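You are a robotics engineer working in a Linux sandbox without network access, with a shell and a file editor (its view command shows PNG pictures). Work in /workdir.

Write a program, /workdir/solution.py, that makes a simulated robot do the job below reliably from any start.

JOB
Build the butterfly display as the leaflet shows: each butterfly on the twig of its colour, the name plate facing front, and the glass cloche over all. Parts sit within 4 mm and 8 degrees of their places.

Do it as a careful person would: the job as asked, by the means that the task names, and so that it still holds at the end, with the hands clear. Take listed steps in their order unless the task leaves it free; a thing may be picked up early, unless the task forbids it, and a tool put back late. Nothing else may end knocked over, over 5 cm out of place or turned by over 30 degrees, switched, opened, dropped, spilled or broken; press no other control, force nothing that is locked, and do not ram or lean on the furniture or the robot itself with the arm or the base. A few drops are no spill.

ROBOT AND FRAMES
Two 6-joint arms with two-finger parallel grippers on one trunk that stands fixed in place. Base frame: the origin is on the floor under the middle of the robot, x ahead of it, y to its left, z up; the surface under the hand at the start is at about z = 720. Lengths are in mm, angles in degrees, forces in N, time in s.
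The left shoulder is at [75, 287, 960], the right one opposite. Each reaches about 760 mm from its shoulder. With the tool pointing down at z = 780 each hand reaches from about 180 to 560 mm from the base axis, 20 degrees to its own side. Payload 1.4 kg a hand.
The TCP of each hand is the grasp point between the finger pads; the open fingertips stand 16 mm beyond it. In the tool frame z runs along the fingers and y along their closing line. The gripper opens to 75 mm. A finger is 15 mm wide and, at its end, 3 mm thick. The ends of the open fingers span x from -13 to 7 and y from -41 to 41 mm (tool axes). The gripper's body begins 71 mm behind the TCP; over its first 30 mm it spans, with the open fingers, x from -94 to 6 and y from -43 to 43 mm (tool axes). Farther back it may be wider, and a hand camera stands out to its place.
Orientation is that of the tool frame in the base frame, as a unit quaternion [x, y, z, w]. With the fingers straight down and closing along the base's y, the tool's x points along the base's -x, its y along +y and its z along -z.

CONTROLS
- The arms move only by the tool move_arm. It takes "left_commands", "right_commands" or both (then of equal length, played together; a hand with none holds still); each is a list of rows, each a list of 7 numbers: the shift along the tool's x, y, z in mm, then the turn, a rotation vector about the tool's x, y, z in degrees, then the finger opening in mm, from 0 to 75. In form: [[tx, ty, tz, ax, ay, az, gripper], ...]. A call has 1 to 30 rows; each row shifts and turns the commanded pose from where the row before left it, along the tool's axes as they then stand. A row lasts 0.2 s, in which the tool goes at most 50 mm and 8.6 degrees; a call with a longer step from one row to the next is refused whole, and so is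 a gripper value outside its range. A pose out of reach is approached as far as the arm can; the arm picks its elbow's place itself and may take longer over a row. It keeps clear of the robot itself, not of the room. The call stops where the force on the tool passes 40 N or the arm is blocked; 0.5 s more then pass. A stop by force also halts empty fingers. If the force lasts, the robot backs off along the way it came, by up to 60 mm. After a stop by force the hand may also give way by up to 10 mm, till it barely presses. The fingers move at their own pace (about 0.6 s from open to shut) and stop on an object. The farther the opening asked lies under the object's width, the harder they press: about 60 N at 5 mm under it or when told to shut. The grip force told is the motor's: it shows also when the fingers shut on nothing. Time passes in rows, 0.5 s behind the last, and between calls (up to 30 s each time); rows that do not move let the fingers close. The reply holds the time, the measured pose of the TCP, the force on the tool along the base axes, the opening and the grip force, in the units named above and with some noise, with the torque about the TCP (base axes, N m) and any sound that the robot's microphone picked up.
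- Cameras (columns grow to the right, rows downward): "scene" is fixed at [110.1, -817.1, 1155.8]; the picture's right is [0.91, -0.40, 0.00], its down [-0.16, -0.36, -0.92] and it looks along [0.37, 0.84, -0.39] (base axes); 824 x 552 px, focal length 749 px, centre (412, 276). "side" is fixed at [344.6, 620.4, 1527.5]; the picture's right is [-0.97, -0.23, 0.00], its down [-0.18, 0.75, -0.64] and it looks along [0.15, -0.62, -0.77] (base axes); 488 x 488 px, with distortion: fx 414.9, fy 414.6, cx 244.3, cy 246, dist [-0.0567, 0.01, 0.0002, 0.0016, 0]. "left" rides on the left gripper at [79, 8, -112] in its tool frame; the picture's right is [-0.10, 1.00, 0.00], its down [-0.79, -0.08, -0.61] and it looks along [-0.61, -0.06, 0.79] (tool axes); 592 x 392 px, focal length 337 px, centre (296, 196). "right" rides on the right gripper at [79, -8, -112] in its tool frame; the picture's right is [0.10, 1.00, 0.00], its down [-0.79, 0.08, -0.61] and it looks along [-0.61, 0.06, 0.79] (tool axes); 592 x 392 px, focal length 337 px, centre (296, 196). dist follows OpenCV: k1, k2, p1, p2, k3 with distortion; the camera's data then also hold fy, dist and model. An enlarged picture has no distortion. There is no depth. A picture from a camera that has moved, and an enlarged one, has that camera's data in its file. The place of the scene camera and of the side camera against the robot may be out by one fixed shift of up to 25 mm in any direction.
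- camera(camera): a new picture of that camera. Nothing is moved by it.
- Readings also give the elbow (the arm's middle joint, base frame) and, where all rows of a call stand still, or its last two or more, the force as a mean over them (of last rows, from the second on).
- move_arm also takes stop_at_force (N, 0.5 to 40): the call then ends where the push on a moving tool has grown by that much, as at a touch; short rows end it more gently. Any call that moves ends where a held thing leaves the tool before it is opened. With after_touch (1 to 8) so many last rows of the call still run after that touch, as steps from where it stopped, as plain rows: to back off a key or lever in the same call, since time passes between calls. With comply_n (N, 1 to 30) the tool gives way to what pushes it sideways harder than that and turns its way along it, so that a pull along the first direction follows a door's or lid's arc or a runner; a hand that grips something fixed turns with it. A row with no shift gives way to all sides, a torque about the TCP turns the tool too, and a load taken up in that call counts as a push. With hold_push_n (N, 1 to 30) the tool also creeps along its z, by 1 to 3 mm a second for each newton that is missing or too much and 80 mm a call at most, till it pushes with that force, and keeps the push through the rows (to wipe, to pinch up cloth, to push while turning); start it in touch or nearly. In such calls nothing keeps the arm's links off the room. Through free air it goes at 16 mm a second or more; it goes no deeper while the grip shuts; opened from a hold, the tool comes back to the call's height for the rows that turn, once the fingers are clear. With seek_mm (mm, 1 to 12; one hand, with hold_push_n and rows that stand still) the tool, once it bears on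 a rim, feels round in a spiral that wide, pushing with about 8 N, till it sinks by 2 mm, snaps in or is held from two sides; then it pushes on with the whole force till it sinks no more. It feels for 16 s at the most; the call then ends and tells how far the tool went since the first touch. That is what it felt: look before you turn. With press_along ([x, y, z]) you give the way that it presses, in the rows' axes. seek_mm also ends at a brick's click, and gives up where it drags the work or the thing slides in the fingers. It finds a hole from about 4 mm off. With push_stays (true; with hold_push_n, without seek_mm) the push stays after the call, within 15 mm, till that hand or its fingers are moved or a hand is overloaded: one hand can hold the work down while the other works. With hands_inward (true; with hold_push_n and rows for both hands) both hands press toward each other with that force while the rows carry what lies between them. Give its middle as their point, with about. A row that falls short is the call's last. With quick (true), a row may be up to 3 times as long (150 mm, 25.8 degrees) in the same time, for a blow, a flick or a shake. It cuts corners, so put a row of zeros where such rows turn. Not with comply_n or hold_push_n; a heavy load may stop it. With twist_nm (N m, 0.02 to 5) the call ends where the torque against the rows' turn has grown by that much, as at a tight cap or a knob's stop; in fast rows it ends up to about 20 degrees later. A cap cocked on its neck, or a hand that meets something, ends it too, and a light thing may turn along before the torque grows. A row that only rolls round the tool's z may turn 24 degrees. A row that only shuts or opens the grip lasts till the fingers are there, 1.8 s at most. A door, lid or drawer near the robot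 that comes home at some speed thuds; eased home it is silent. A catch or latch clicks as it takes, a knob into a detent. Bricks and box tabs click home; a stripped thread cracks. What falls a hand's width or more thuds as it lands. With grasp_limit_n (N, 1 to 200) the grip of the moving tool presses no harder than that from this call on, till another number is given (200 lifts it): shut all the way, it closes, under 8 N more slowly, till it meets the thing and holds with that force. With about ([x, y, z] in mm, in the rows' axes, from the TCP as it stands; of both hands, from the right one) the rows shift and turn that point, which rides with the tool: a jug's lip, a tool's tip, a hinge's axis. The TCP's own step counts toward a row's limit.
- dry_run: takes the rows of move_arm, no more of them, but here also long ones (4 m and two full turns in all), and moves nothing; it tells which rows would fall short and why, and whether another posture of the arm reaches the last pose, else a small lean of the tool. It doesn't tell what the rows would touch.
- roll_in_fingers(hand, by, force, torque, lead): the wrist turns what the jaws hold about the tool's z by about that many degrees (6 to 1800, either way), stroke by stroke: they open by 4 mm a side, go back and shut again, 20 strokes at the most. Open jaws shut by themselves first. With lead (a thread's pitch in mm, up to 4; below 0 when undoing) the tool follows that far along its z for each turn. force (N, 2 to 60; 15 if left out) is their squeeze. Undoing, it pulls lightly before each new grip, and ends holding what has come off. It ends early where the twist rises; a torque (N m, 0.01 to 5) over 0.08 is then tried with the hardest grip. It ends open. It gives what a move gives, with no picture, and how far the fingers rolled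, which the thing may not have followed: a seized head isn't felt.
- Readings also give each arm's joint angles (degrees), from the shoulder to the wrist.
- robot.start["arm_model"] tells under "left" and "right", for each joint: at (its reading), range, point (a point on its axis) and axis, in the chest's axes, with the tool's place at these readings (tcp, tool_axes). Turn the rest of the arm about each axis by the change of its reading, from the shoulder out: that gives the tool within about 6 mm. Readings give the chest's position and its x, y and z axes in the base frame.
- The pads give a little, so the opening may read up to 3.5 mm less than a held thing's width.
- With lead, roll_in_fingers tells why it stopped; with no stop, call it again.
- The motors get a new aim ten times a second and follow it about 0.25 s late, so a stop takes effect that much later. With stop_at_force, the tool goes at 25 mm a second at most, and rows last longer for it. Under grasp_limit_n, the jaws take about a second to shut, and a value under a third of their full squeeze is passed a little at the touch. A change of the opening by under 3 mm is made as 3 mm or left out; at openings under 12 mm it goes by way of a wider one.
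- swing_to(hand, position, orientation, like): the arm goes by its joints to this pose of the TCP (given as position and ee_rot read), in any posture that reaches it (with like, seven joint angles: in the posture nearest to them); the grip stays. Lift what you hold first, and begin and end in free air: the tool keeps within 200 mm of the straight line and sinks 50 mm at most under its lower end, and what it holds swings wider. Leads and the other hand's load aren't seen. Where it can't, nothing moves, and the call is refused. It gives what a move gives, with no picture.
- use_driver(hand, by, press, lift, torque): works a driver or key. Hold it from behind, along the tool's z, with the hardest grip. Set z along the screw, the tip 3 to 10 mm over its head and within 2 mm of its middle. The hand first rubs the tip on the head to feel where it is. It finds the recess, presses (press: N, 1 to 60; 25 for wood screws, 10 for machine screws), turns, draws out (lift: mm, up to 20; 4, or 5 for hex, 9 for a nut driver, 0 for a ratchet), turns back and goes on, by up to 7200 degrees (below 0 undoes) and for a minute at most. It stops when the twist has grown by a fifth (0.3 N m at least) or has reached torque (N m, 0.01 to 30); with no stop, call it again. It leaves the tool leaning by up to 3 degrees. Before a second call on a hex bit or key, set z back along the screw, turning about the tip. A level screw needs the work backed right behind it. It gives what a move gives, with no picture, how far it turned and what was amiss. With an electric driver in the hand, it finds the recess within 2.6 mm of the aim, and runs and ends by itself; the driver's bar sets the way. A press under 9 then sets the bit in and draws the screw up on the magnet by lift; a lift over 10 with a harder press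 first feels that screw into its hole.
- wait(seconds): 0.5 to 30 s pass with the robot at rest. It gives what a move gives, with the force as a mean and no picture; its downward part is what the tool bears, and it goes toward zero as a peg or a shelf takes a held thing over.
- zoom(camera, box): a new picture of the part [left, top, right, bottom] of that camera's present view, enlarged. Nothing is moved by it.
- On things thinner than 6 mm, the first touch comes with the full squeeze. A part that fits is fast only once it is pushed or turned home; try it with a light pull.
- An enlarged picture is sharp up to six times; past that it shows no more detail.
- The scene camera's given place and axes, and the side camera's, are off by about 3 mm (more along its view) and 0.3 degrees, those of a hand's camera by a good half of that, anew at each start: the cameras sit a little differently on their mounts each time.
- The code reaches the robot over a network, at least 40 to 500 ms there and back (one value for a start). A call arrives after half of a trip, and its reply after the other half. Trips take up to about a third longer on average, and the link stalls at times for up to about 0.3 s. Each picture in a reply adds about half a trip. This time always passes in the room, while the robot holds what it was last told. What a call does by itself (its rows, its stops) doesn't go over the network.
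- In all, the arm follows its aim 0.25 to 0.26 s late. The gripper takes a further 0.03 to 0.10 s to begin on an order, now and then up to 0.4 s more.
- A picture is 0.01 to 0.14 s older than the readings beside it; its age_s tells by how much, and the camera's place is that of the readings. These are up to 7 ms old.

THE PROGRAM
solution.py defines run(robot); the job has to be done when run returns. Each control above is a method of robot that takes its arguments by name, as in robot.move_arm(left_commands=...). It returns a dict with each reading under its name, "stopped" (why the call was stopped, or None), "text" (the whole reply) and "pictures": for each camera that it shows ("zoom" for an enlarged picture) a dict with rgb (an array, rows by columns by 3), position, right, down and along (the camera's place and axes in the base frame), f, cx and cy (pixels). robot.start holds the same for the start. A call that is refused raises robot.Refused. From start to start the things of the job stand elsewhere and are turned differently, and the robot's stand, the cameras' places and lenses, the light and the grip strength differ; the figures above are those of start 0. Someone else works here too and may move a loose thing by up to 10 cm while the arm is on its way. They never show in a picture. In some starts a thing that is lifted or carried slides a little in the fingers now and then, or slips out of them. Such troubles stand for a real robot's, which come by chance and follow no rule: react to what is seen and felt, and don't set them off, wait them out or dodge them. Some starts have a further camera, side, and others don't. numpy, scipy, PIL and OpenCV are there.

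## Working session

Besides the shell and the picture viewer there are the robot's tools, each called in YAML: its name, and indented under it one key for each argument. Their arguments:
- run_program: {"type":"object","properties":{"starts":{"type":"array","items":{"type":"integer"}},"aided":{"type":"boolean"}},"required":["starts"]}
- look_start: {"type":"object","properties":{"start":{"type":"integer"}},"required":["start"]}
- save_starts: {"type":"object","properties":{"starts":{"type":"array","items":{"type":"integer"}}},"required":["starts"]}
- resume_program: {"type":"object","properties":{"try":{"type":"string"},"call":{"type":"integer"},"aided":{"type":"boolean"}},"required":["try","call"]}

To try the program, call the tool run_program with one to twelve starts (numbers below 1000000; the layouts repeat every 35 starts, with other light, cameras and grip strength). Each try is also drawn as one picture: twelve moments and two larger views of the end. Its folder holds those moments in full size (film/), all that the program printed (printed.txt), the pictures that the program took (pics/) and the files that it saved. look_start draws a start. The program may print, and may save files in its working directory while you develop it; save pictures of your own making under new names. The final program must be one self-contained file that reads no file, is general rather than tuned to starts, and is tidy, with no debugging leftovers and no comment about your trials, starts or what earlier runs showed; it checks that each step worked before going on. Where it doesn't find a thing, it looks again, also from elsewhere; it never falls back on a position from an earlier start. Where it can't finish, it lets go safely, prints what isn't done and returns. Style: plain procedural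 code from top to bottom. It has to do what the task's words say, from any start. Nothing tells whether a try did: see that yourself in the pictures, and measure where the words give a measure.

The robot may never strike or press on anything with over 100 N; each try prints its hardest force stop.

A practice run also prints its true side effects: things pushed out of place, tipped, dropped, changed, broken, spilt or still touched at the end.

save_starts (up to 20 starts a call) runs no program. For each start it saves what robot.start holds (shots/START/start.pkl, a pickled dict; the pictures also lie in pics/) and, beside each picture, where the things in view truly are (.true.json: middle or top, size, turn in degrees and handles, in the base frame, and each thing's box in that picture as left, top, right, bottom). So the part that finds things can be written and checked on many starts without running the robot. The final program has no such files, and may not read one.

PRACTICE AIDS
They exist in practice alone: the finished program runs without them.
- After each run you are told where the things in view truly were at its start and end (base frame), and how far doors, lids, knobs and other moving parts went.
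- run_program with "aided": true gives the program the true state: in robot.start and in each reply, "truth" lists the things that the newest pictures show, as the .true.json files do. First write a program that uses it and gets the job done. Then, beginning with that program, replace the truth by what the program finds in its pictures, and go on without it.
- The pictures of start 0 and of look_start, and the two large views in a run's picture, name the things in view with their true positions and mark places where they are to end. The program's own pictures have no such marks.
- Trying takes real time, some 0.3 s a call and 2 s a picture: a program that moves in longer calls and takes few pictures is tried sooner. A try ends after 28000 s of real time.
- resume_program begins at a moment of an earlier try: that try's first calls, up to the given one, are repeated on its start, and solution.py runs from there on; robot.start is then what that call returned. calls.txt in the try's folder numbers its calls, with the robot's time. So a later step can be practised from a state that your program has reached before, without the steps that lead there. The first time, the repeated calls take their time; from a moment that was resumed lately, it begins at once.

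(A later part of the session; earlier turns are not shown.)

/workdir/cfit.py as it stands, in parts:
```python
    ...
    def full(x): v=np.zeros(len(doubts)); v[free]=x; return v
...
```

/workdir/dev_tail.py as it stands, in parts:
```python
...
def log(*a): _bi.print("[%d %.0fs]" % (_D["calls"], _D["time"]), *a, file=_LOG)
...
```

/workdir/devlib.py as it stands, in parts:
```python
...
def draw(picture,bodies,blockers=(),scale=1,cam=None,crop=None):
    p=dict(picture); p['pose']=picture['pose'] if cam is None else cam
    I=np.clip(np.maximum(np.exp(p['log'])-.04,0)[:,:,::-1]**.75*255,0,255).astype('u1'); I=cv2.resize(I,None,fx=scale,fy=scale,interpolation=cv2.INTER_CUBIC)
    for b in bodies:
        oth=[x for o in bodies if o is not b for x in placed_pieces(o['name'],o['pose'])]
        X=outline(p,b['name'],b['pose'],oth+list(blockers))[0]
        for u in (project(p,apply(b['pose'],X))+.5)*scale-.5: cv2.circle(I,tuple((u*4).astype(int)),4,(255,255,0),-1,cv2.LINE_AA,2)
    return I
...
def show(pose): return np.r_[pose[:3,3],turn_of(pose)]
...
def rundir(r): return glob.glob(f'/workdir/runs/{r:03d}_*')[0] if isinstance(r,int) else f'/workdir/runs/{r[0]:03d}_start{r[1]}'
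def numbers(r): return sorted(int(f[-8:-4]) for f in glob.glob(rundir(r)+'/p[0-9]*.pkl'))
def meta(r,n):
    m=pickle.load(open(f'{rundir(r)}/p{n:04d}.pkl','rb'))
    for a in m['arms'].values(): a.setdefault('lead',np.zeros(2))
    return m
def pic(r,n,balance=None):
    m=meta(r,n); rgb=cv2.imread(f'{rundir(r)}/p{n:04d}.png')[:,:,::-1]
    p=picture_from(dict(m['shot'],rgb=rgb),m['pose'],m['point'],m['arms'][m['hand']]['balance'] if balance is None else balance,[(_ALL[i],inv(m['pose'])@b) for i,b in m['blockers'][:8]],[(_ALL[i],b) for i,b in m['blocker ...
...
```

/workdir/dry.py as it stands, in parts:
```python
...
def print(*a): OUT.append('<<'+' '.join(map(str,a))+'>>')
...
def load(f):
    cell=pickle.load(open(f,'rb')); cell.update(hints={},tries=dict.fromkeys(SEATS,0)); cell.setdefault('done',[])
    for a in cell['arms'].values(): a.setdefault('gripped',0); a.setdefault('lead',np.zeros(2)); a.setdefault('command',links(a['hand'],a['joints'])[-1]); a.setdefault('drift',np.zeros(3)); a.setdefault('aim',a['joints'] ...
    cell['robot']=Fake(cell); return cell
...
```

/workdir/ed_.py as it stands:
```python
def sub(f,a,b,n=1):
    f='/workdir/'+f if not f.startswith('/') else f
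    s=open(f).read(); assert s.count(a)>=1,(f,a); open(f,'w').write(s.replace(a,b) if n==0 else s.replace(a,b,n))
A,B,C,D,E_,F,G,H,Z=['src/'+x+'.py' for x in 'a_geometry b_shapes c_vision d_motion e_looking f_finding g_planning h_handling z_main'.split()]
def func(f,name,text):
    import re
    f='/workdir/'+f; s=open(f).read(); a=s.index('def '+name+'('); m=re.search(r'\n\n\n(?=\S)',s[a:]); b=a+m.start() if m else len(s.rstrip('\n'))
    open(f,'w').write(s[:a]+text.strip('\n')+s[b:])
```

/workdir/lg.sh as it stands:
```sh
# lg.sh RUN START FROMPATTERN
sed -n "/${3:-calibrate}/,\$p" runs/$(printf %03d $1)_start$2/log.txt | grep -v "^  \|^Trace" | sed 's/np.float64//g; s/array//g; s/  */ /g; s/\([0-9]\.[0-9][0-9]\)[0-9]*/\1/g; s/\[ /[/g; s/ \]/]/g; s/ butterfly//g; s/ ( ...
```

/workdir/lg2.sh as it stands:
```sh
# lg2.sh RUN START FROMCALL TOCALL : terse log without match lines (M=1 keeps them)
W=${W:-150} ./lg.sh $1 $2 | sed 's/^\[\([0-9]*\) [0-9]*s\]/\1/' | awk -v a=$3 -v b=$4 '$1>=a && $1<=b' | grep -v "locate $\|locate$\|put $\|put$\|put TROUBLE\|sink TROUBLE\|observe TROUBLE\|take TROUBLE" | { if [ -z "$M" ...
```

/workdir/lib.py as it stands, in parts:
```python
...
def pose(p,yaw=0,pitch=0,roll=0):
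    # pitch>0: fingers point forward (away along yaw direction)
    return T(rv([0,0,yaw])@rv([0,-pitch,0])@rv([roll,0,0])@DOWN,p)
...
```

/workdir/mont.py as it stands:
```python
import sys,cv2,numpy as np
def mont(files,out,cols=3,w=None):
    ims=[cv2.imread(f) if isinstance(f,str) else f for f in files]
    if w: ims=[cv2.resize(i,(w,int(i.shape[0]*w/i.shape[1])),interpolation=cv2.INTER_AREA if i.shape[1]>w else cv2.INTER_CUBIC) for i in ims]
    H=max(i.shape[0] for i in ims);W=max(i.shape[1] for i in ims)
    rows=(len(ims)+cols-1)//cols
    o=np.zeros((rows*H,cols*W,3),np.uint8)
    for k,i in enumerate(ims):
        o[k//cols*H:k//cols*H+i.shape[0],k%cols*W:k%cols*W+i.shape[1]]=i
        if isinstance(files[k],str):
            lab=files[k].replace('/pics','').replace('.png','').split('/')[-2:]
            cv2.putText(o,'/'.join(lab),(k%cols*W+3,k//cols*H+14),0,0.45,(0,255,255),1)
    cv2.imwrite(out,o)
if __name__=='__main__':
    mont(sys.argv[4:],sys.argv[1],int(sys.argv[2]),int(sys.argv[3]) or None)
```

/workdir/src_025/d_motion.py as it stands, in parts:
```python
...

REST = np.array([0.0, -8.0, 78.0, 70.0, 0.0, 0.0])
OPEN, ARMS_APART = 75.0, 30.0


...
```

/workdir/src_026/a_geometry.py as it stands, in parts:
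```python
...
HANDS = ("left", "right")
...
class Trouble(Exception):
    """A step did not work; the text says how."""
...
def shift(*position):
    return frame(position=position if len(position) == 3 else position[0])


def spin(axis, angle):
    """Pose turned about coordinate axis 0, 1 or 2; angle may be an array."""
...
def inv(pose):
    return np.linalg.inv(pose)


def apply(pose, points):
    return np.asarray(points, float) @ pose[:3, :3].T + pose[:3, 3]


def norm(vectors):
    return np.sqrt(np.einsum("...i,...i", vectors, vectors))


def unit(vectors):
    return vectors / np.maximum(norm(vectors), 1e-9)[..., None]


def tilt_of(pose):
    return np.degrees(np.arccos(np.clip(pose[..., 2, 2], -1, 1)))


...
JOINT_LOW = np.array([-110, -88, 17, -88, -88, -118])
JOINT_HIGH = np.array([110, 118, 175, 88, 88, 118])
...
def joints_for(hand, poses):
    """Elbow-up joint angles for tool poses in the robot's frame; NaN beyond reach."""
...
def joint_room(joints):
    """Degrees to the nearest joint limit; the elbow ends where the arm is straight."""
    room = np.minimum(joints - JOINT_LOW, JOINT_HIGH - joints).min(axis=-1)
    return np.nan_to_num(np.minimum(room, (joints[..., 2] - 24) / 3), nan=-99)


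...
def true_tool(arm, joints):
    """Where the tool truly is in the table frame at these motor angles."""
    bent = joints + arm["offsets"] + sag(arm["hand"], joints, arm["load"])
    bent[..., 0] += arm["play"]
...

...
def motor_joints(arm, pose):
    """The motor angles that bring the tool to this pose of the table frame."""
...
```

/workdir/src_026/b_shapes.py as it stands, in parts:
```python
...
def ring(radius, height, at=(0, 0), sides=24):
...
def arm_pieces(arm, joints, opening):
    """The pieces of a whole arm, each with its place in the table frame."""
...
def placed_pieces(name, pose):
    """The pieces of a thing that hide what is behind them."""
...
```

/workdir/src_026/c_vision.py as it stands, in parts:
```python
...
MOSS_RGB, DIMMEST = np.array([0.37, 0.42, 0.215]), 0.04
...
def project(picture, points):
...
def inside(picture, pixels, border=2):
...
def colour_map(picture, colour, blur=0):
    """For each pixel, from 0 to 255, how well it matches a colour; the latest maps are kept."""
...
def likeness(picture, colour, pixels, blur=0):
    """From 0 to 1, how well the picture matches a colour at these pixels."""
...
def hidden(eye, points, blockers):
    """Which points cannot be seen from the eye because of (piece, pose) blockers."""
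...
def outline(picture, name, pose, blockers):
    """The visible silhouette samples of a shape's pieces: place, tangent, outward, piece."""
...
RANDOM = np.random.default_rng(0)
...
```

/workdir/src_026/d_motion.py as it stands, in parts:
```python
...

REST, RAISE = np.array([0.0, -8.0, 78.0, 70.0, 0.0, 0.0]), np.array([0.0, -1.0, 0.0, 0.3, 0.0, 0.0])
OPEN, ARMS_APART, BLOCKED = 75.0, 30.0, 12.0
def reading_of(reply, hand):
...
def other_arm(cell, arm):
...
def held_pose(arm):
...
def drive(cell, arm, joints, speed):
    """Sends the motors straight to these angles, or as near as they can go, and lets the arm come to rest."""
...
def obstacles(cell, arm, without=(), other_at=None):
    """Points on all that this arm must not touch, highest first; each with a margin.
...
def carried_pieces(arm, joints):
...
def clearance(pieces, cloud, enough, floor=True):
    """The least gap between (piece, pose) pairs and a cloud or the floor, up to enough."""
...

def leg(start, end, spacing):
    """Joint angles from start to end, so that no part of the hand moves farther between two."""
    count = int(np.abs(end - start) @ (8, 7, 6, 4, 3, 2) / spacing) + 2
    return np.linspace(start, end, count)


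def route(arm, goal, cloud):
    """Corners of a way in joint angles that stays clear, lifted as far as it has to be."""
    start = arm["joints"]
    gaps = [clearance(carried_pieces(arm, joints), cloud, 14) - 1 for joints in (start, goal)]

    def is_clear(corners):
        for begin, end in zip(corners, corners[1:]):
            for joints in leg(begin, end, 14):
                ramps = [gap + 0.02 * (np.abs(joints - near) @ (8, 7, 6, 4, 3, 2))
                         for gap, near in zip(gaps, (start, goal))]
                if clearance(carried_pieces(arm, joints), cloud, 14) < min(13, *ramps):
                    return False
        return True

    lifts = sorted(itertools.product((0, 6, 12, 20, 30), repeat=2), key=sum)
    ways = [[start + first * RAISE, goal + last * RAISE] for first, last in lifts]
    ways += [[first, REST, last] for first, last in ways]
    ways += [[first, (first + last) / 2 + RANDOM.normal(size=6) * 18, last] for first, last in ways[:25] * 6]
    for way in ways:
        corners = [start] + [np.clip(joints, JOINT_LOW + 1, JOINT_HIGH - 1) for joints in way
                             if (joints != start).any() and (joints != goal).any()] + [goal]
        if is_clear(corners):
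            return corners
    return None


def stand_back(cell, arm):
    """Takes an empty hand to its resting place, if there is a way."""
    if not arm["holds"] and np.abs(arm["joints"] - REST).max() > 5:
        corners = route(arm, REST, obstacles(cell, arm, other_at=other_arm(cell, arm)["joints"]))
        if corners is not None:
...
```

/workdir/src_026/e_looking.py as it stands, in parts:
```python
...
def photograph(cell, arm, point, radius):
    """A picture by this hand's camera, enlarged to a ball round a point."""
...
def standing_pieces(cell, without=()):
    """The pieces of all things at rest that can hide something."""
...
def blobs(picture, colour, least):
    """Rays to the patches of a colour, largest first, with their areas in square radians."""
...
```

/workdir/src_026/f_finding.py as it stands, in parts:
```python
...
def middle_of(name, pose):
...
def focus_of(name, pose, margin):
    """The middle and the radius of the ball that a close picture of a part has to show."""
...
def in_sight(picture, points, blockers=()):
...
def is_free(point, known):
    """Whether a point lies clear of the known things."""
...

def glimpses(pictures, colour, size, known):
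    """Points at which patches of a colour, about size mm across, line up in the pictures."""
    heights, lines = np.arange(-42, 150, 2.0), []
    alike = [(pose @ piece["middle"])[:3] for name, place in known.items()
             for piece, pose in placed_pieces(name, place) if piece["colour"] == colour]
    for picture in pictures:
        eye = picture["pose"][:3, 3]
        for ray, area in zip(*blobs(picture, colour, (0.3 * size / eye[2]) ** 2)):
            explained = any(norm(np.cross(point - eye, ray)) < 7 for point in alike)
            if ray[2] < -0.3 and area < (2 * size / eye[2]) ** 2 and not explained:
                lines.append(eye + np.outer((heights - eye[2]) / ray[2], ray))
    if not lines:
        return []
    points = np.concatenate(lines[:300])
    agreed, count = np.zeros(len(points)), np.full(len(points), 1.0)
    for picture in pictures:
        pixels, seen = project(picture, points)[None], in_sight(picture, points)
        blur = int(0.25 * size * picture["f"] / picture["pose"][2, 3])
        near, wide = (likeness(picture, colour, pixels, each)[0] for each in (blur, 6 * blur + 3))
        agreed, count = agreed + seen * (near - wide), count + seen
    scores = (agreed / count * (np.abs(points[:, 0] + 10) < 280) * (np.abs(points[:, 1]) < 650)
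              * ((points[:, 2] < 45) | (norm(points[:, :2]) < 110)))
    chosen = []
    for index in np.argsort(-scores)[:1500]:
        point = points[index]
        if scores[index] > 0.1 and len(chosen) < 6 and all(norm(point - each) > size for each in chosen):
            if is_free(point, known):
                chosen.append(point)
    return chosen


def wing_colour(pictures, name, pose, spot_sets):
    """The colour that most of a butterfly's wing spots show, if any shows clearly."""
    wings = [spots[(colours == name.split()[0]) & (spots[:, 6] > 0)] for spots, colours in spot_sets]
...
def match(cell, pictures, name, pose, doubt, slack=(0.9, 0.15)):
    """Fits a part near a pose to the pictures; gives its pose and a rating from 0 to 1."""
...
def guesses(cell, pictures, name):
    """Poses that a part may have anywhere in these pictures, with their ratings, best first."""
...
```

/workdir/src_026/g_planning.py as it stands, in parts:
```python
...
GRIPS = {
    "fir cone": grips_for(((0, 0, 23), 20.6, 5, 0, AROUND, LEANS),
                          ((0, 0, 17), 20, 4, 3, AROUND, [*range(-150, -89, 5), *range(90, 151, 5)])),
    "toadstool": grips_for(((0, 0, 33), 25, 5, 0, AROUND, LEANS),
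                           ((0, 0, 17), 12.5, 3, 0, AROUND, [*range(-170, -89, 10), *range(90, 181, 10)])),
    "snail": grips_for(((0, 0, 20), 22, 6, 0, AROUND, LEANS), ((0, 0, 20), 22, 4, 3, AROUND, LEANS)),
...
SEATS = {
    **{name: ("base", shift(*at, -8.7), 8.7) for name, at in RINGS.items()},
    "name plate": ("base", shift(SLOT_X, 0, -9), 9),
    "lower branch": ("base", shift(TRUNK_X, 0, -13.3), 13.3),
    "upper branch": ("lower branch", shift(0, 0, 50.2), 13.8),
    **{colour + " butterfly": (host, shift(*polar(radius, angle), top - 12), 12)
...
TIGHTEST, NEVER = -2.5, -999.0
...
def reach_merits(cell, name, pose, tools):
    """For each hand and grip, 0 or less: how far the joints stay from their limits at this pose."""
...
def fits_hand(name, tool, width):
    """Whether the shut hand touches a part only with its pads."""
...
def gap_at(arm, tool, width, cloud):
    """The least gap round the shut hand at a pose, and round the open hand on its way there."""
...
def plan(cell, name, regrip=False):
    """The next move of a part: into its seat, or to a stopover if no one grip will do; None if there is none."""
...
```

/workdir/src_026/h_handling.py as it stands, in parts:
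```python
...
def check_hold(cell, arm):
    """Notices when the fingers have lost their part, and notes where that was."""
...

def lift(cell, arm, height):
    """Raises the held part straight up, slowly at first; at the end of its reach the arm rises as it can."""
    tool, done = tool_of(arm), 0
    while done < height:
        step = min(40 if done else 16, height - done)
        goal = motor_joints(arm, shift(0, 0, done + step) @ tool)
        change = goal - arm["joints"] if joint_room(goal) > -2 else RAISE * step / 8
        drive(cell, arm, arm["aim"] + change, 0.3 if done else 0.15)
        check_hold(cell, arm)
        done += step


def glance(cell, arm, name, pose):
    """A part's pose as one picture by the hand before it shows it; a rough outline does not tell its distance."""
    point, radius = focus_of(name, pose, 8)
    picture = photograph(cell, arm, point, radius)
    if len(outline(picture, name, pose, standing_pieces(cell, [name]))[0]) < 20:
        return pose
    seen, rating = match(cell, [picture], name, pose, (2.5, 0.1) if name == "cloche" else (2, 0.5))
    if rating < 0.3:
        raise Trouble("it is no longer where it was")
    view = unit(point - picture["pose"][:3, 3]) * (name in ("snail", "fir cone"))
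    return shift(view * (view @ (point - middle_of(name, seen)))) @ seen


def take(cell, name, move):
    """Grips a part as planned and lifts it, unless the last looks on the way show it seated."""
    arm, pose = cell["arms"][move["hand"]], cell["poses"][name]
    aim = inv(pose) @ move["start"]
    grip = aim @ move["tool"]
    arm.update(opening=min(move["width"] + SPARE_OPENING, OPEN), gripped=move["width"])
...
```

View /workdir/v/a.png

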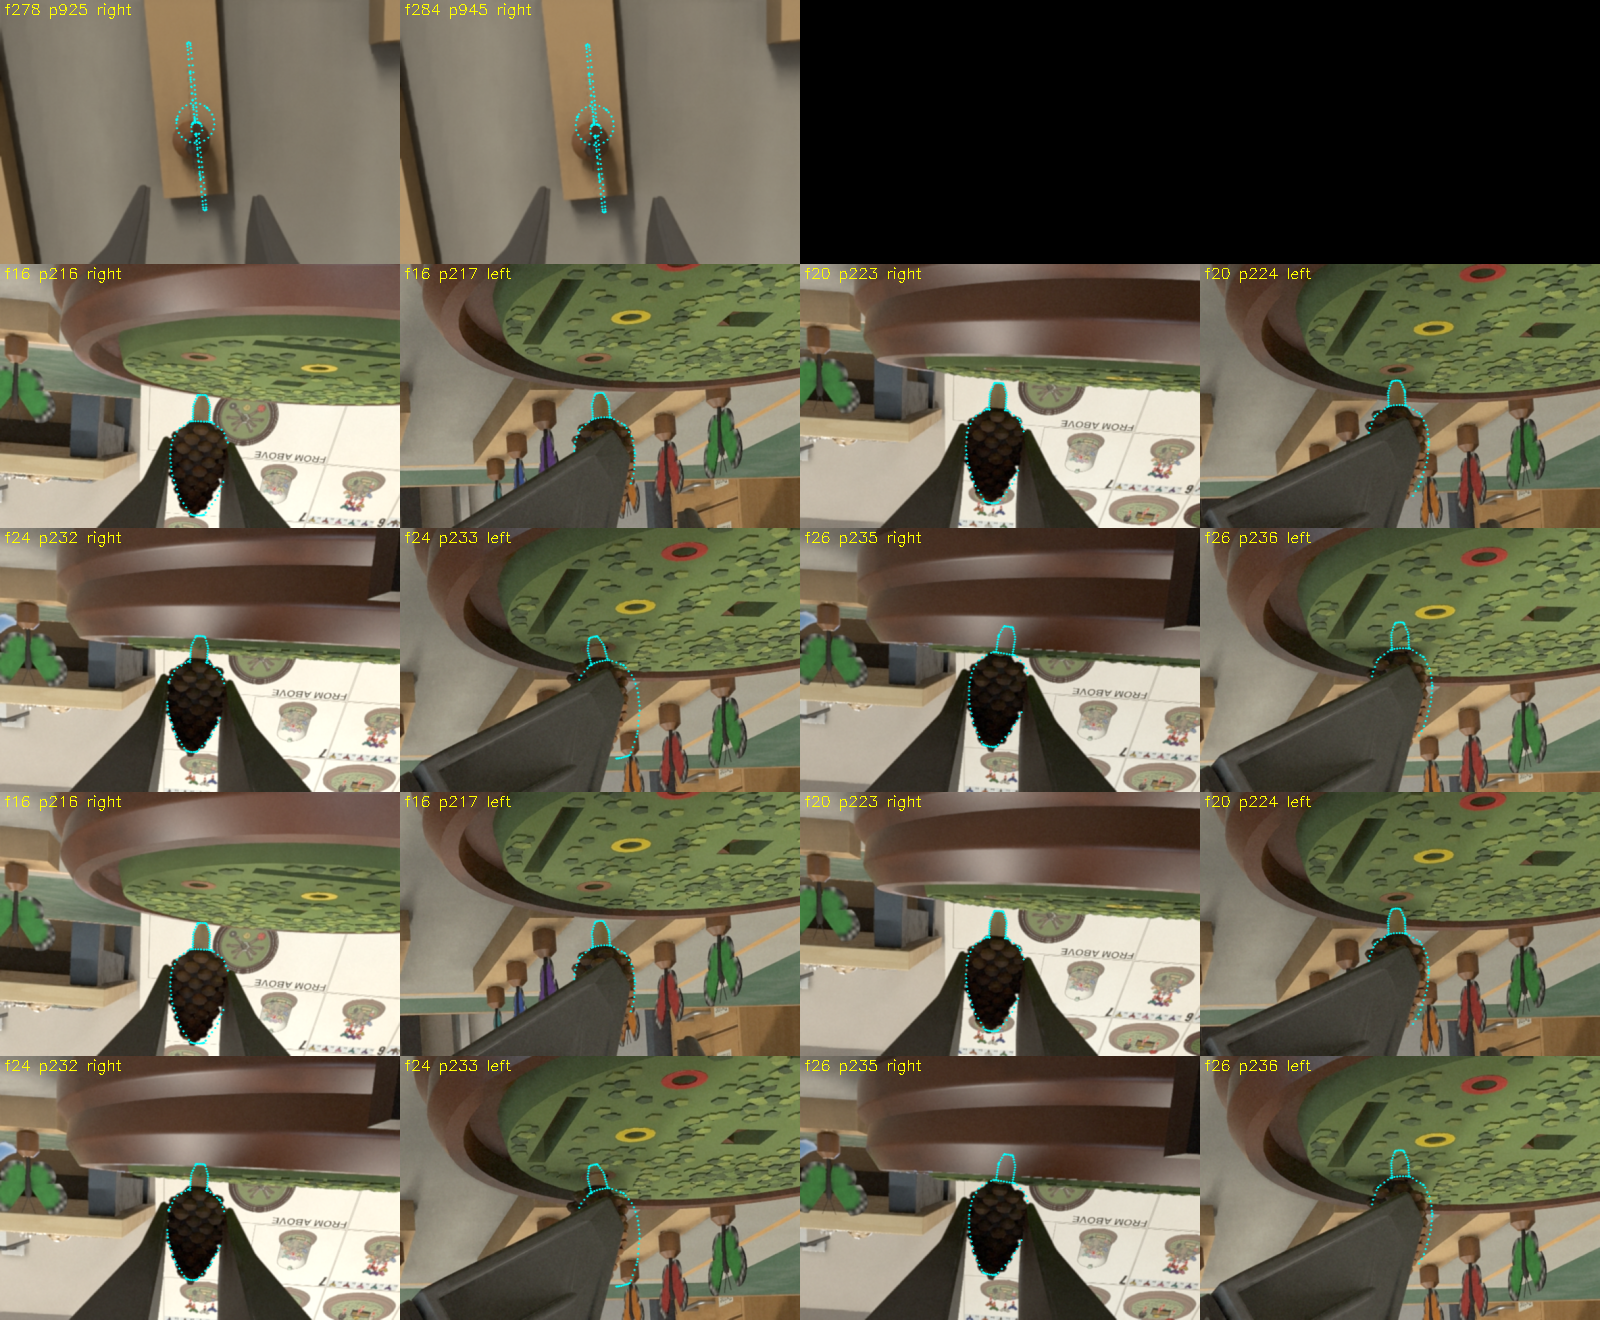

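```bash
cd /workdir && export OMP_NUM_THREADS=1; cat > t2.py <<'E'
exec(open('/workdir/devlib.py').read())
ims=[]
for r,n in [((26,24),223),((26,24),235)]:
    p=pic(r,n); ims+=[draw(p,[]),cv2.cvtColor(colour_map(p,'scales'),cv2.COLOR_GRAY2BGR)]
    m=meta(r,n); a=m['arms']['right']; u=project(p,apply(held_pose(a),[(0,0,16),(0,0,24),(0,0,32)])).astype(int)
    for x,y in u: print(cv2.cvtColor((np.exp(p['log'][y-10:y+10,x-10:x+10])-DIMMEST).mean(axis=(0,1))[None,None],cv2.COLOR_RGB2HSV))
r=(26,24); X=np.array([[193,231,-35.]])
for n in numbers(r):
    if 45<n<136:
        p=pic(r,n)
        if inside(p,project(p,X))[0]:
            print(n,in_sight(p,X),project(p,X).round(),likeness(p,'scales',project(p,X)[None],2))
            if len(ims)<8: ims.append(draw(p,[]))
ims=(ims+[ims[0]*0]*4)[:8]
r=(26,50)
for n in (114,117,124,128): ims.append(draw(pic(r,n),[]))
cv2.imwrite('v/a.png',np.vstack([np.hstack([cv2.resize(i,(400,265)) for i in ims[k:k+4]]) for k in (0,4,8)]))
L=pickle.load(open(rundir(r)+'/log.pkl','rb'))['moves']; m=meta(r,117); a=m['arms']['left']
for c,h,k,rep,cmd in L:
    if 113<=c<=122:
        j=joints_for(h,reading_of(rep,h)); T=true_tool(a,j); cl=obstacles(m,a,['fir cone'])
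        print(c,(cmd-reading_of(rep,h))[:3,3].round(1),T[:3,3].round(1),j.round(),[round(clearance([x],cl,20)) for x in arm_pieces(a,j,a['width'])],rep[h+'_contact_force'])
E
python3 t2.py
```

```text
[[[29.08  0.61  0.09]]]
[[[24.61  0.63  0.06]]]
[[[15.43  0.79  0.03]]]
[[[29.47  0.56  0.07]]]
[[[23.54  0.52  0.05]]]
[[[21.31  0.74  0.03]]]
49 [ True] [[357. 230.]] [[1.]]
51 [ True] [[271. 218.]] [[1.]]
53 [False] [[152. 265.]] [[0.]]
59 [ True] [[320. 372.]] [[0.58]]
61 [False] [[115. 299.]] [[0.]]
63 [ True] [[314. 247.]] [[0.]]
65 [False] [[459. 290.]] [[0.]]
75 [False] [[511. 327.]] [[0.]]
85 [False] [[480. 277.]] [[0.]]
91 [ True] [[332. 317.]] [[0.94]]
97 [False] [[507. 334.]] [[0.]]
105 [False] [[174. 317.]] [[0.]]
113 [ 0.2  1.8 -2.6] [-133.2   82.1   23. ] [-62.  73.  43.  83.  25.  28.] [20, 20, 20, 20, 20, 20, 20, 20, 20, 20, 20, 20, 20, 20] [-4.2, 7.7, 2.0]
115 [ 2.7 -0.5  2.8] [-129.8   96.2   -1.6] [-60.  72.  51.  75.  25.  30.] [15, 15, 14, 18, 16, 12, 8, 8, 13, 20, 20, 20, 20, 20] [1.5, -1.9, -0.8]
116 [ 1.   0.6 -1. ] [-127.2   95.3    0.5] [-60.  72.  50.  76.  25.  30.] [17, 12, 11, 16, 15, 13, 10, 10, 15, 20, 20, 20, 20, 20] [-1.8, 2.8, 0.1]
118 [ 0.5  1.3 -2. ] [-124.9  100.9  -10.9] [-60.  72.  53.  73.  25.  30.] [6, 10, 10, 11, 12, 7, 4, 5, 6, 20, 20, 20, 20, 20] [3.3, -7.6, -2.3]
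119 [ 0.2  4.7 -6.8] [-123.2  100.9  -12.1] [-59.  72.  53.  72.  25.  31.] [4, 9, 9, 10, 11, 6, 2, 4, 5, 20, 20, 20, 20, 20] [0.9, -2.6, 3.8]
120 [-0.7  5.3 -5. ] [-121.4  101.1  -13.5] [-59.  71.  55.  70.  25.  31.] [3, 7, 7, 10, 9, 5, 1, 3, 5, 20, 20, 20, 20, 20] [1.3, -2.4, 2.4]
121 [ -3.9   9.  -11. ] [-121.3  101.3  -13.8] [-59.  71.  54.  71.  25.  30.] [2, 7, 7, 10, 9, 4, 1, 3, 4, 20, 20, 20, 20, 20] [0.1, -2.4, 4.4]
122 [-1.4 -2.2  0.9] [-123.1  100.8   -8.8] [-59.  72.  53.  73.  25.  30.] [8, 9, 8, 12, 13, 7, 5, 5, 7, 20, 20, 20, 20, 20] [-0.3, 0.8, -0.8]
```

View /workdir/v/a.png

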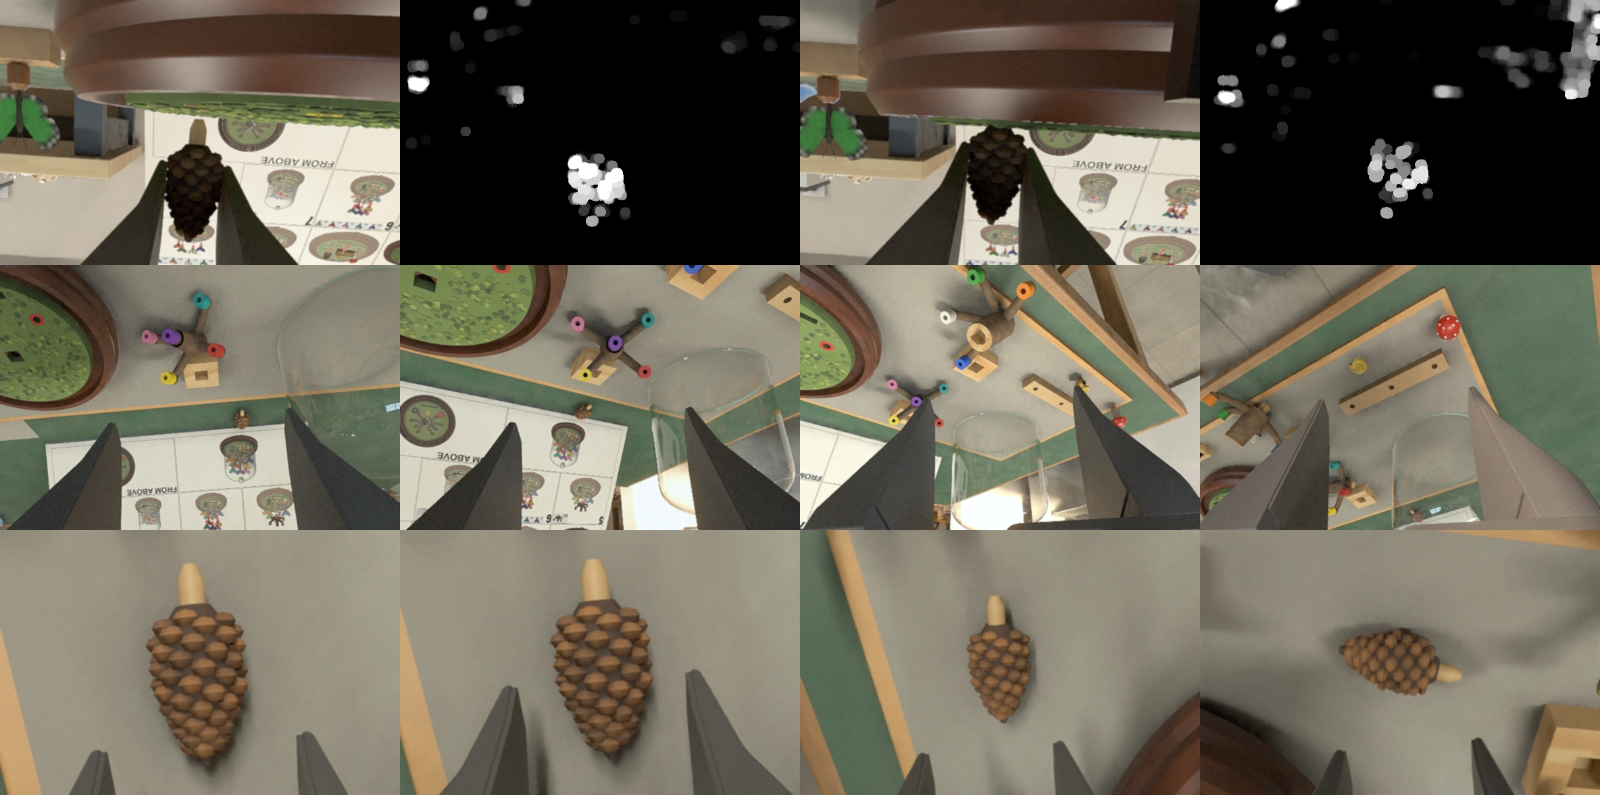

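```bash
cd /workdir && export OMP_NUM_THREADS=1; cat > t2.py <<'E'
exec(open('/workdir/devlib.py').read())
r=(26,24); cell=pickle.load(open(rundir(r)+'/cp0075.pkl','rb')); P=[pic(r,n) for n in numbers(r) if 48<n<=75]
known={o:p for o,p in cell['poses'].items() if o not in ('fir cone','cloche')}
print(len(P),np.array(glimpses(P,'scales',25,known)).round())
X=np.array([193,231,-35.])
for p in P[:2]:
    eye=p['pose'][:3,3]; R,A=blobs(p,'scales',(0.3*25/eye[2])**2)
    d=norm(np.cross(X-eye,R)); print(len(R),d.min(),A[d.argmin()]**.5*eye[2],eye)
print([len(blobs(p,'scales',(0.3*25/p['pose'][2,3])**2)[0]) for p in P])
E
python3 t2.py; cat > t3.py <<'E'
exec(open('/workdir/devlib.py').read())
r=(26,37); L=pickle.load(open(rundir(r)+'/log.pkl','rb'))['moves']; n=[x for x in numbers(r) if x<197][-1]; cell=dict(meta(r,n),done=[],tries={}); name='toadstool'
m=plan(cell,name); arm=cell['arms'][m['hand']]; rep=[x for x in L if x[0]<=197][-1][3]
for h in HANDS: cell['arms'][h]['joints']=joints_for(h,reading_of(rep,h))
arm.update(holds=name,held=inv(m['tool']),width=rep['left_width'],opening=0); cell['poses'].pop(name)
goal=motor_joints(arm,shift(0,0,25)@m['end']@m['tool']); cl=obstacles(cell,arm,other_at=other_arm(cell,arm)['joints'])
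print(show(m['end']),arm['joints'],goal,joint_room(goal),other_arm(cell,arm)['joints'])
for j in (arm['joints'],goal):
    for l in (0,2,6,12,20): print(l,[round(clearance([x],cl,20)) for x in carried_pieces(arm,j+l*RAISE)])
E
python3 t3.py
```

```text
14 [[  49. -285.    6.]
 [  69. -295.   -6.]
 [ -86. -233.  -28.]
 [  28. -274.   18.]
 [-103. -229.   -2.]
 [ -30. -185.   -4.]]
7 0.9672584875901249 9.108684770791543 [-221.75  195.07  260.67]
[-146.55  130.12  -31.63   65.16   54.68  -83.41] [ -2.41  20.69 144.15 -29.02 -15.68  17.6 ] [-31.78  33.61 118.1    5.72 -40.24  60.78] 31.36808280207244 [-0.27 -8.63 78.51 69.89  0.24 -0.06]
0 [20, 20, 20, 20, 17, 18, 13, 14, 20, 20, 20, 20, 20, 20, 16]
2 [20, 20, 20, 20, 16, 16, 14, 20, 20, 20, 20, 20, 20, 20, 12]
6 [18, 19, 20, 20, 13, 13, 17, 20, 20, 20, 20, 20, 20, 20, 5]
12 [12, 15, 20, 20, 7, 10, 20, 20, 20, 20, 20, 20, 20, 20, -2]
20 [14, 20, 20, 20, 11, 20, 20, 20, 20, 20, 20, 20, 20, 20, 2]
0 [20, 20, 20, 20, 20, 20, 20, 20, 20, 20, 8, 20, 20, 20, 20]
2 [20, 20, 20, 20, 20, 20, 20, 20, 20, 20, 7, 20, 20, 20, 20]
6 [20, 20, 20, 20, 20, 20, 20, 20, 20, 20, 20, 20, 20, 20, 20]
12 [20, 20, 20, 20, 20, 20, 20, 20, 20, 20, 20, 20, 20, 20, 20]
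20 [20, 20, 20, 20, 20, 20, 20, 20, 20, 20, 20, 20, 20, 20, 20]Traceback (most recent call last):
  File "/workdir/t2.py", line 8, in <module>
    d=norm(np.cross(X-eye,R)); print(len(R),d.min(),A[d.argmin()]**.5*eye[2],eye)
                                            ~~~~~^^
    return umr_minimum(a, axis, None, out, keepdims, initial, where)
ValueError: zero-size array to reduction operation minimum which has no identity
```

```bash
cd /workdir && export OMP_NUM_THREADS=1; python3 - <<'E'
from ed_ import *
func(D,'leg','''
def leg(start, end, spacing):
    """Joint angles from start to end, so that no part of the hand moves farther between two."""
    return np.linspace(start, end, int(np.abs(end - start) @ LEVERS / spacing) + 2)


def raised(arm, joints, height):
    """Joint angles that have the tool straight above where these have it, or else as high by the shoulder."""
    straight = motor_joints(arm, shift(0, 0, height) @ true_tool(arm, joints))
    return straight if joint_room(straight) > -2 else joints + height * np.array([0, -0.13, 0, 0.04, 0, 0])
''')
func(D,'route','''
def route(arm, goal, cloud):
    """Corners of a clear way in joint angles, or None.

    Ways grow from both ends, first upward and then at random, until two of them can be joined.
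    """
    ends = [arm["joints"], goal]
    gaps = [clearance(carried_pieces(arm, joints), cloud, 14) - 1 for joints in ends]

    def is_clear(begin, end):
        for joints in RANDOM.permutation(leg(begin, end, 14)):
            ramps = [gap + 0.02 * (np.abs(joints - near) @ LEVERS) for gap, near in zip(gaps, ends)]
            if clearance(carried_pieces(arm, joints), cloud, 14) < min(13, *ramps):
                return False
        return True

    if is_clear(*ends):
        return ends
    ways = [[[joints]] for joints in ends]
    for index, side in itertools.product(range(1, 120), (1, 0)):
        way = ways[side][RANDOM.integers(len(ways[side])) if index > 5 else 0]
        detour = way[-1] + RANDOM.uniform() * ((REST - way[-1]) / 2 + 18 * RANDOM.normal(size=6))
        corner = np.clip(detour if index > 5 else raised(arm, way[-1], 42 * index), JOINT_LOW + 1, JOINT_HIGH - 1)
        if is_clear(way[-1], corner):
            ways[side].append(way + [corner])
            for other in ways[1 - side][:6] + ways[1 - side][6:][-3:]:
                if is_clear(corner, other[-1]):
                    return (way + [corner] + other[::-1])[::1 - 2 * side]
    return None
''')
sub(D,'''REST, RAISE = np.array([0.0, -8.0, 78.0, 70.0, 0.0, 0.0]), np.array([0.0, -1.0, 0.0, 0.3, 0.0, 0.0])''','''REST = np.array([0.0, -8.0, 78.0, 70.0, 0.0, 0.0])
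# about how many mm the hand goes for each degree of a joint
LEVERS = (8, 7, 6, 4, 3, 2)''')
func(H,'lift','''
def lift(cell, arm, height):
    """Raises the held part straight up, slowly at first."""
    start, done = arm["joints"], 0
    while done < height:
        done = min(done + (40 if done else 16), height)
        drive(cell, arm, arm["aim"] + raised(arm, start, done) - arm["joints"], 0.3 if done > 16 else 0.15)
        check_hold(cell, arm)
''')
func(F,'glimpses','''
def glimpses(pictures, colour, size, known):
    """Points at which patches of a colour, about size mm across, line up in the pictures."""
    heights, lines = np.arange(-42, 150, 2.0), []
    pieces = {name: placed_pieces(name, pose) for name, pose in known.items()}
    alike = [(pose @ piece["middle"])[:3] for piece, pose in sum(pieces.values(), []) if piece["colour"] == colour]
    parts = sum((pieces[name] for name in pieces if name in SEATS), [])
    for picture in pictures:
        eye = picture["pose"][:3, 3]
        for ray, area in zip(*blobs(picture, colour, (0.3 * size / 700) ** 2)):
            line = eye + np.outer((heights - eye[2]) / min(ray[2], -0.3), ray)
            explained = any(norm(np.cross(point - eye, ray)) < 7 for point in alike)
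            if ray[2] < -0.3 and 0.35 < np.sqrt(area) * norm(line[0] - eye) / size < 3 and not explained:
                lines.append(np.c_[line, np.full(len(line), 0.6 if hidden(eye, line[:1], parts)[0] else 1)])
    if not lines:
        return []
    points, weights = np.split(np.concatenate(lines[:300]), [3], axis=1)
    agreed, count = np.zeros(len(points)), np.full(len(points), 1.0)
    for picture in pictures:
        pixels, seen = project(picture, points)[None], in_sight(picture, points)
        blur = int(0.25 * size * picture["f"] / picture["pose"][2, 3])
        near, wide = (likeness(picture, colour, pixels, each)[0] for each in (blur, 6 * blur + 3))
        agreed, count = agreed + seen * (near - wide), count + seen
    scores = (weights[:, 0] * agreed / count * (np.abs(points[:, 0] + 10) < 280) * (np.abs(points[:, 1]) < 650)
              * ((points[:, 2] < 45) | (norm(points[:, :2]) < 110)))
    chosen = []
    for index in np.argsort(-scores)[:1500]:
        point = points[index]
        if scores[index] > 0.07 and len(chosen) < 7 and all(norm(point - each) > size for each in chosen):
            if is_free(point, known):
                chosen.append(point)
    return chosen
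''')
func(H,'glance','''
def glance(cell, arm, name, pose):
    """A part's pose as one picture by the hand before it shows it; a rough outline does not tell its distance."""
    (point, radius), doubt = focus_of(name, pose, 8), (2.5, 0.1) if name == "cloche" else (2, 0.5)
    picture = photograph(cell, arm, point, radius)
    if len(outline(picture, name, pose, standing_pieces(cell, [name]))[0]) < 20:
        return pose
    seen, rating = match(cell, [picture], name, pose, doubt)
    if rating < 0.45:
        for step in ring(4.5, 0, sides=8) @ picture["pose"][:3, :3].T:
            other, other_rating = match(cell, [picture], name, shift(step) @ pose, doubt)
            if other_rating - 0.15 > rating:
                seen, rating = other, other_rating - 0.15
    if rating < 0.3:
        raise Trouble("it is no longer where it was")
    view = unit(point - picture["pose"][:3, 3]) * (name in ("snail", "fir cone"))
    return shift(view * (view @ (point - middle_of(name, seen)))) @ seen
''')
E
cat > t2.py <<'E'
exec(open('/workdir/devlib.py').read())
r=(26,24); cell=pickle.load(open(rundir(r)+'/cp0075.pkl','rb')); P=[pic(r,n) for n in numbers(r) if 48<n<=75]
known={o:p for o,p in cell['poses'].items() if o not in ('fir cone','cloche')}
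print(len(P),np.array(glimpses(P,'scales',25,known)).round().tolist(), [(middle_of('fir cone',p).round(),round(x,2)) for p,x in guesses(cell,P,'fir cone')[:2]])
r=(26,53)
for n in (925,945):
    M=meta(r,n); photograph=lambda *a:pic(r,n); print(show(glance(M,None,'teal butterfly',M['poses']['teal butterfly'])),show(M['poses']['teal butterfly']))
cell=dict(meta((26,24),164),done=[]); name='fir cone'; T=GRIPS[name]['tools']; pose=cell['poses'][name]
m=reach_merits(cell,name,pose,T); print((m>NEVER).sum(axis=1)); arm=cell['arms']['left']; cl=obstacles(cell,arm,[name])
out=[]
for g in np.flatnonzero(m[0]>NEVER):
    out.append((round(gap_at(arm,pose@T[g],20,cl)),round(gap_at(arm,pose@T[g],20,cl[:,cl[0]<170])),round(m[0,g]),round(tilt_of(T[g]@spin(1,180))),fits_hand(name,T[g],20)))
print(sorted(out)[::-1][:14]); print(plan(cell,name))
E
python3 t2.py; M=1 W=190 ./lg2.sh 26 37 860 905 | cut -c1-170
```

```text
14 [[-19.0, 85.0, 4.0], [49.0, -285.0, 6.0], [-101.0, -8.0, -8.0], [-27.0, 88.0, -24.0], [1.0, 94.0, -22.0], [-66.0, 78.0, -4.0], [69.0, -295.0, -6.0]] [(array([  67., -300.,    1.]), np.float64(0.42)), (array([  64., -299.,   -8.]), np.float64(0.41))]
862 registered #269 [859, 860, 862] base s0.66 tilt 0.0 yaw 0.0 [0. -0. -0.] [-0.5 1.3 -0.8] [0.7 -0.6 0.2]
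862 fit_held #270 s0.54 d[1.7 -1.8 -0. -0.8 -0.2 -0.]
862 observe off [2.1 -2.4 150.8 -0.5 0. 0.1] drift [-0.2 0.2 -0.]
867 registered #271 [864, 865, 867] base s0.57 tilt 0.0 yaw 0.0 [0. -0. -0.] [1.9 0.1 -1.] [-0.2 -0.4 -0.6]
867 fit_held #272 s0.56 d[-0.6 -1.1 -0.3 0.1 -0.2 -0.]
867 observe off [-0.4 -1.9 149.2 -0.5 -0. -0.3] drift [-0.2 0.2 -0.]
875 registered #273 [872, 873, 875] base s0.67 tilt 0.0 yaw 0.0 [-0. -0. -0.] [-0.3 -0.2 -0.6] [0.5 0.4 -0.4]
875 fit_held #274 s0.61 d[0.8 1. -0. -0. -0.2 -0.]
875 observe off [0.6 1.9 102.9 -0.6 -0.4 -0.2] drift [-0.4 0.2 -0.]
885 registered #275 [882, 883, 885] base s0.55 tilt 0.0 yaw 0.0 [-0.1 -0. -0.] [0.3 -0.3 0.1] [-0.2 -0.5 0.1]
885 fit_held #276 s0.57 d[0.6 1.4 -0.2 0. -0.5 -0.]
885 observe off [1. 1.1 60.5 0. -0.4 0.1] drift [-0.7 0.1 -0.]
892 registered #277 [889, 890, 892] base NONE
892 PRINT cloche: the base is not seen where it was; trying again
904 follow_base [0. 0. 0. 0. 0. 0.] fit [-0.6 -0.1 0. 0. -0. 0.2] s0.65
904 plan cloche merit 1 left [4 -8 203] y-60 p74Traceback (most recent call last):
  File "/workdir/t2.py", line 7, in <module>
    M=meta(r,n); photograph=lambda *a:pic(r,n); print(show(glance(M,None,'teal butterfly',M['poses']['teal butterfly'])),show(M['poses']['teal butterfly']))
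                                                           ~~~~~~^^^^^^^^^^^^^^^^^^^^^^^^^^^^^^^^^^^^^^^^^^^^^^^^^^^^^^
  File "/workdir/src/h_handling.py", line 48, in glance
    raise Trouble("it is no longer where it was")
Trouble: it is no longer where it was
```

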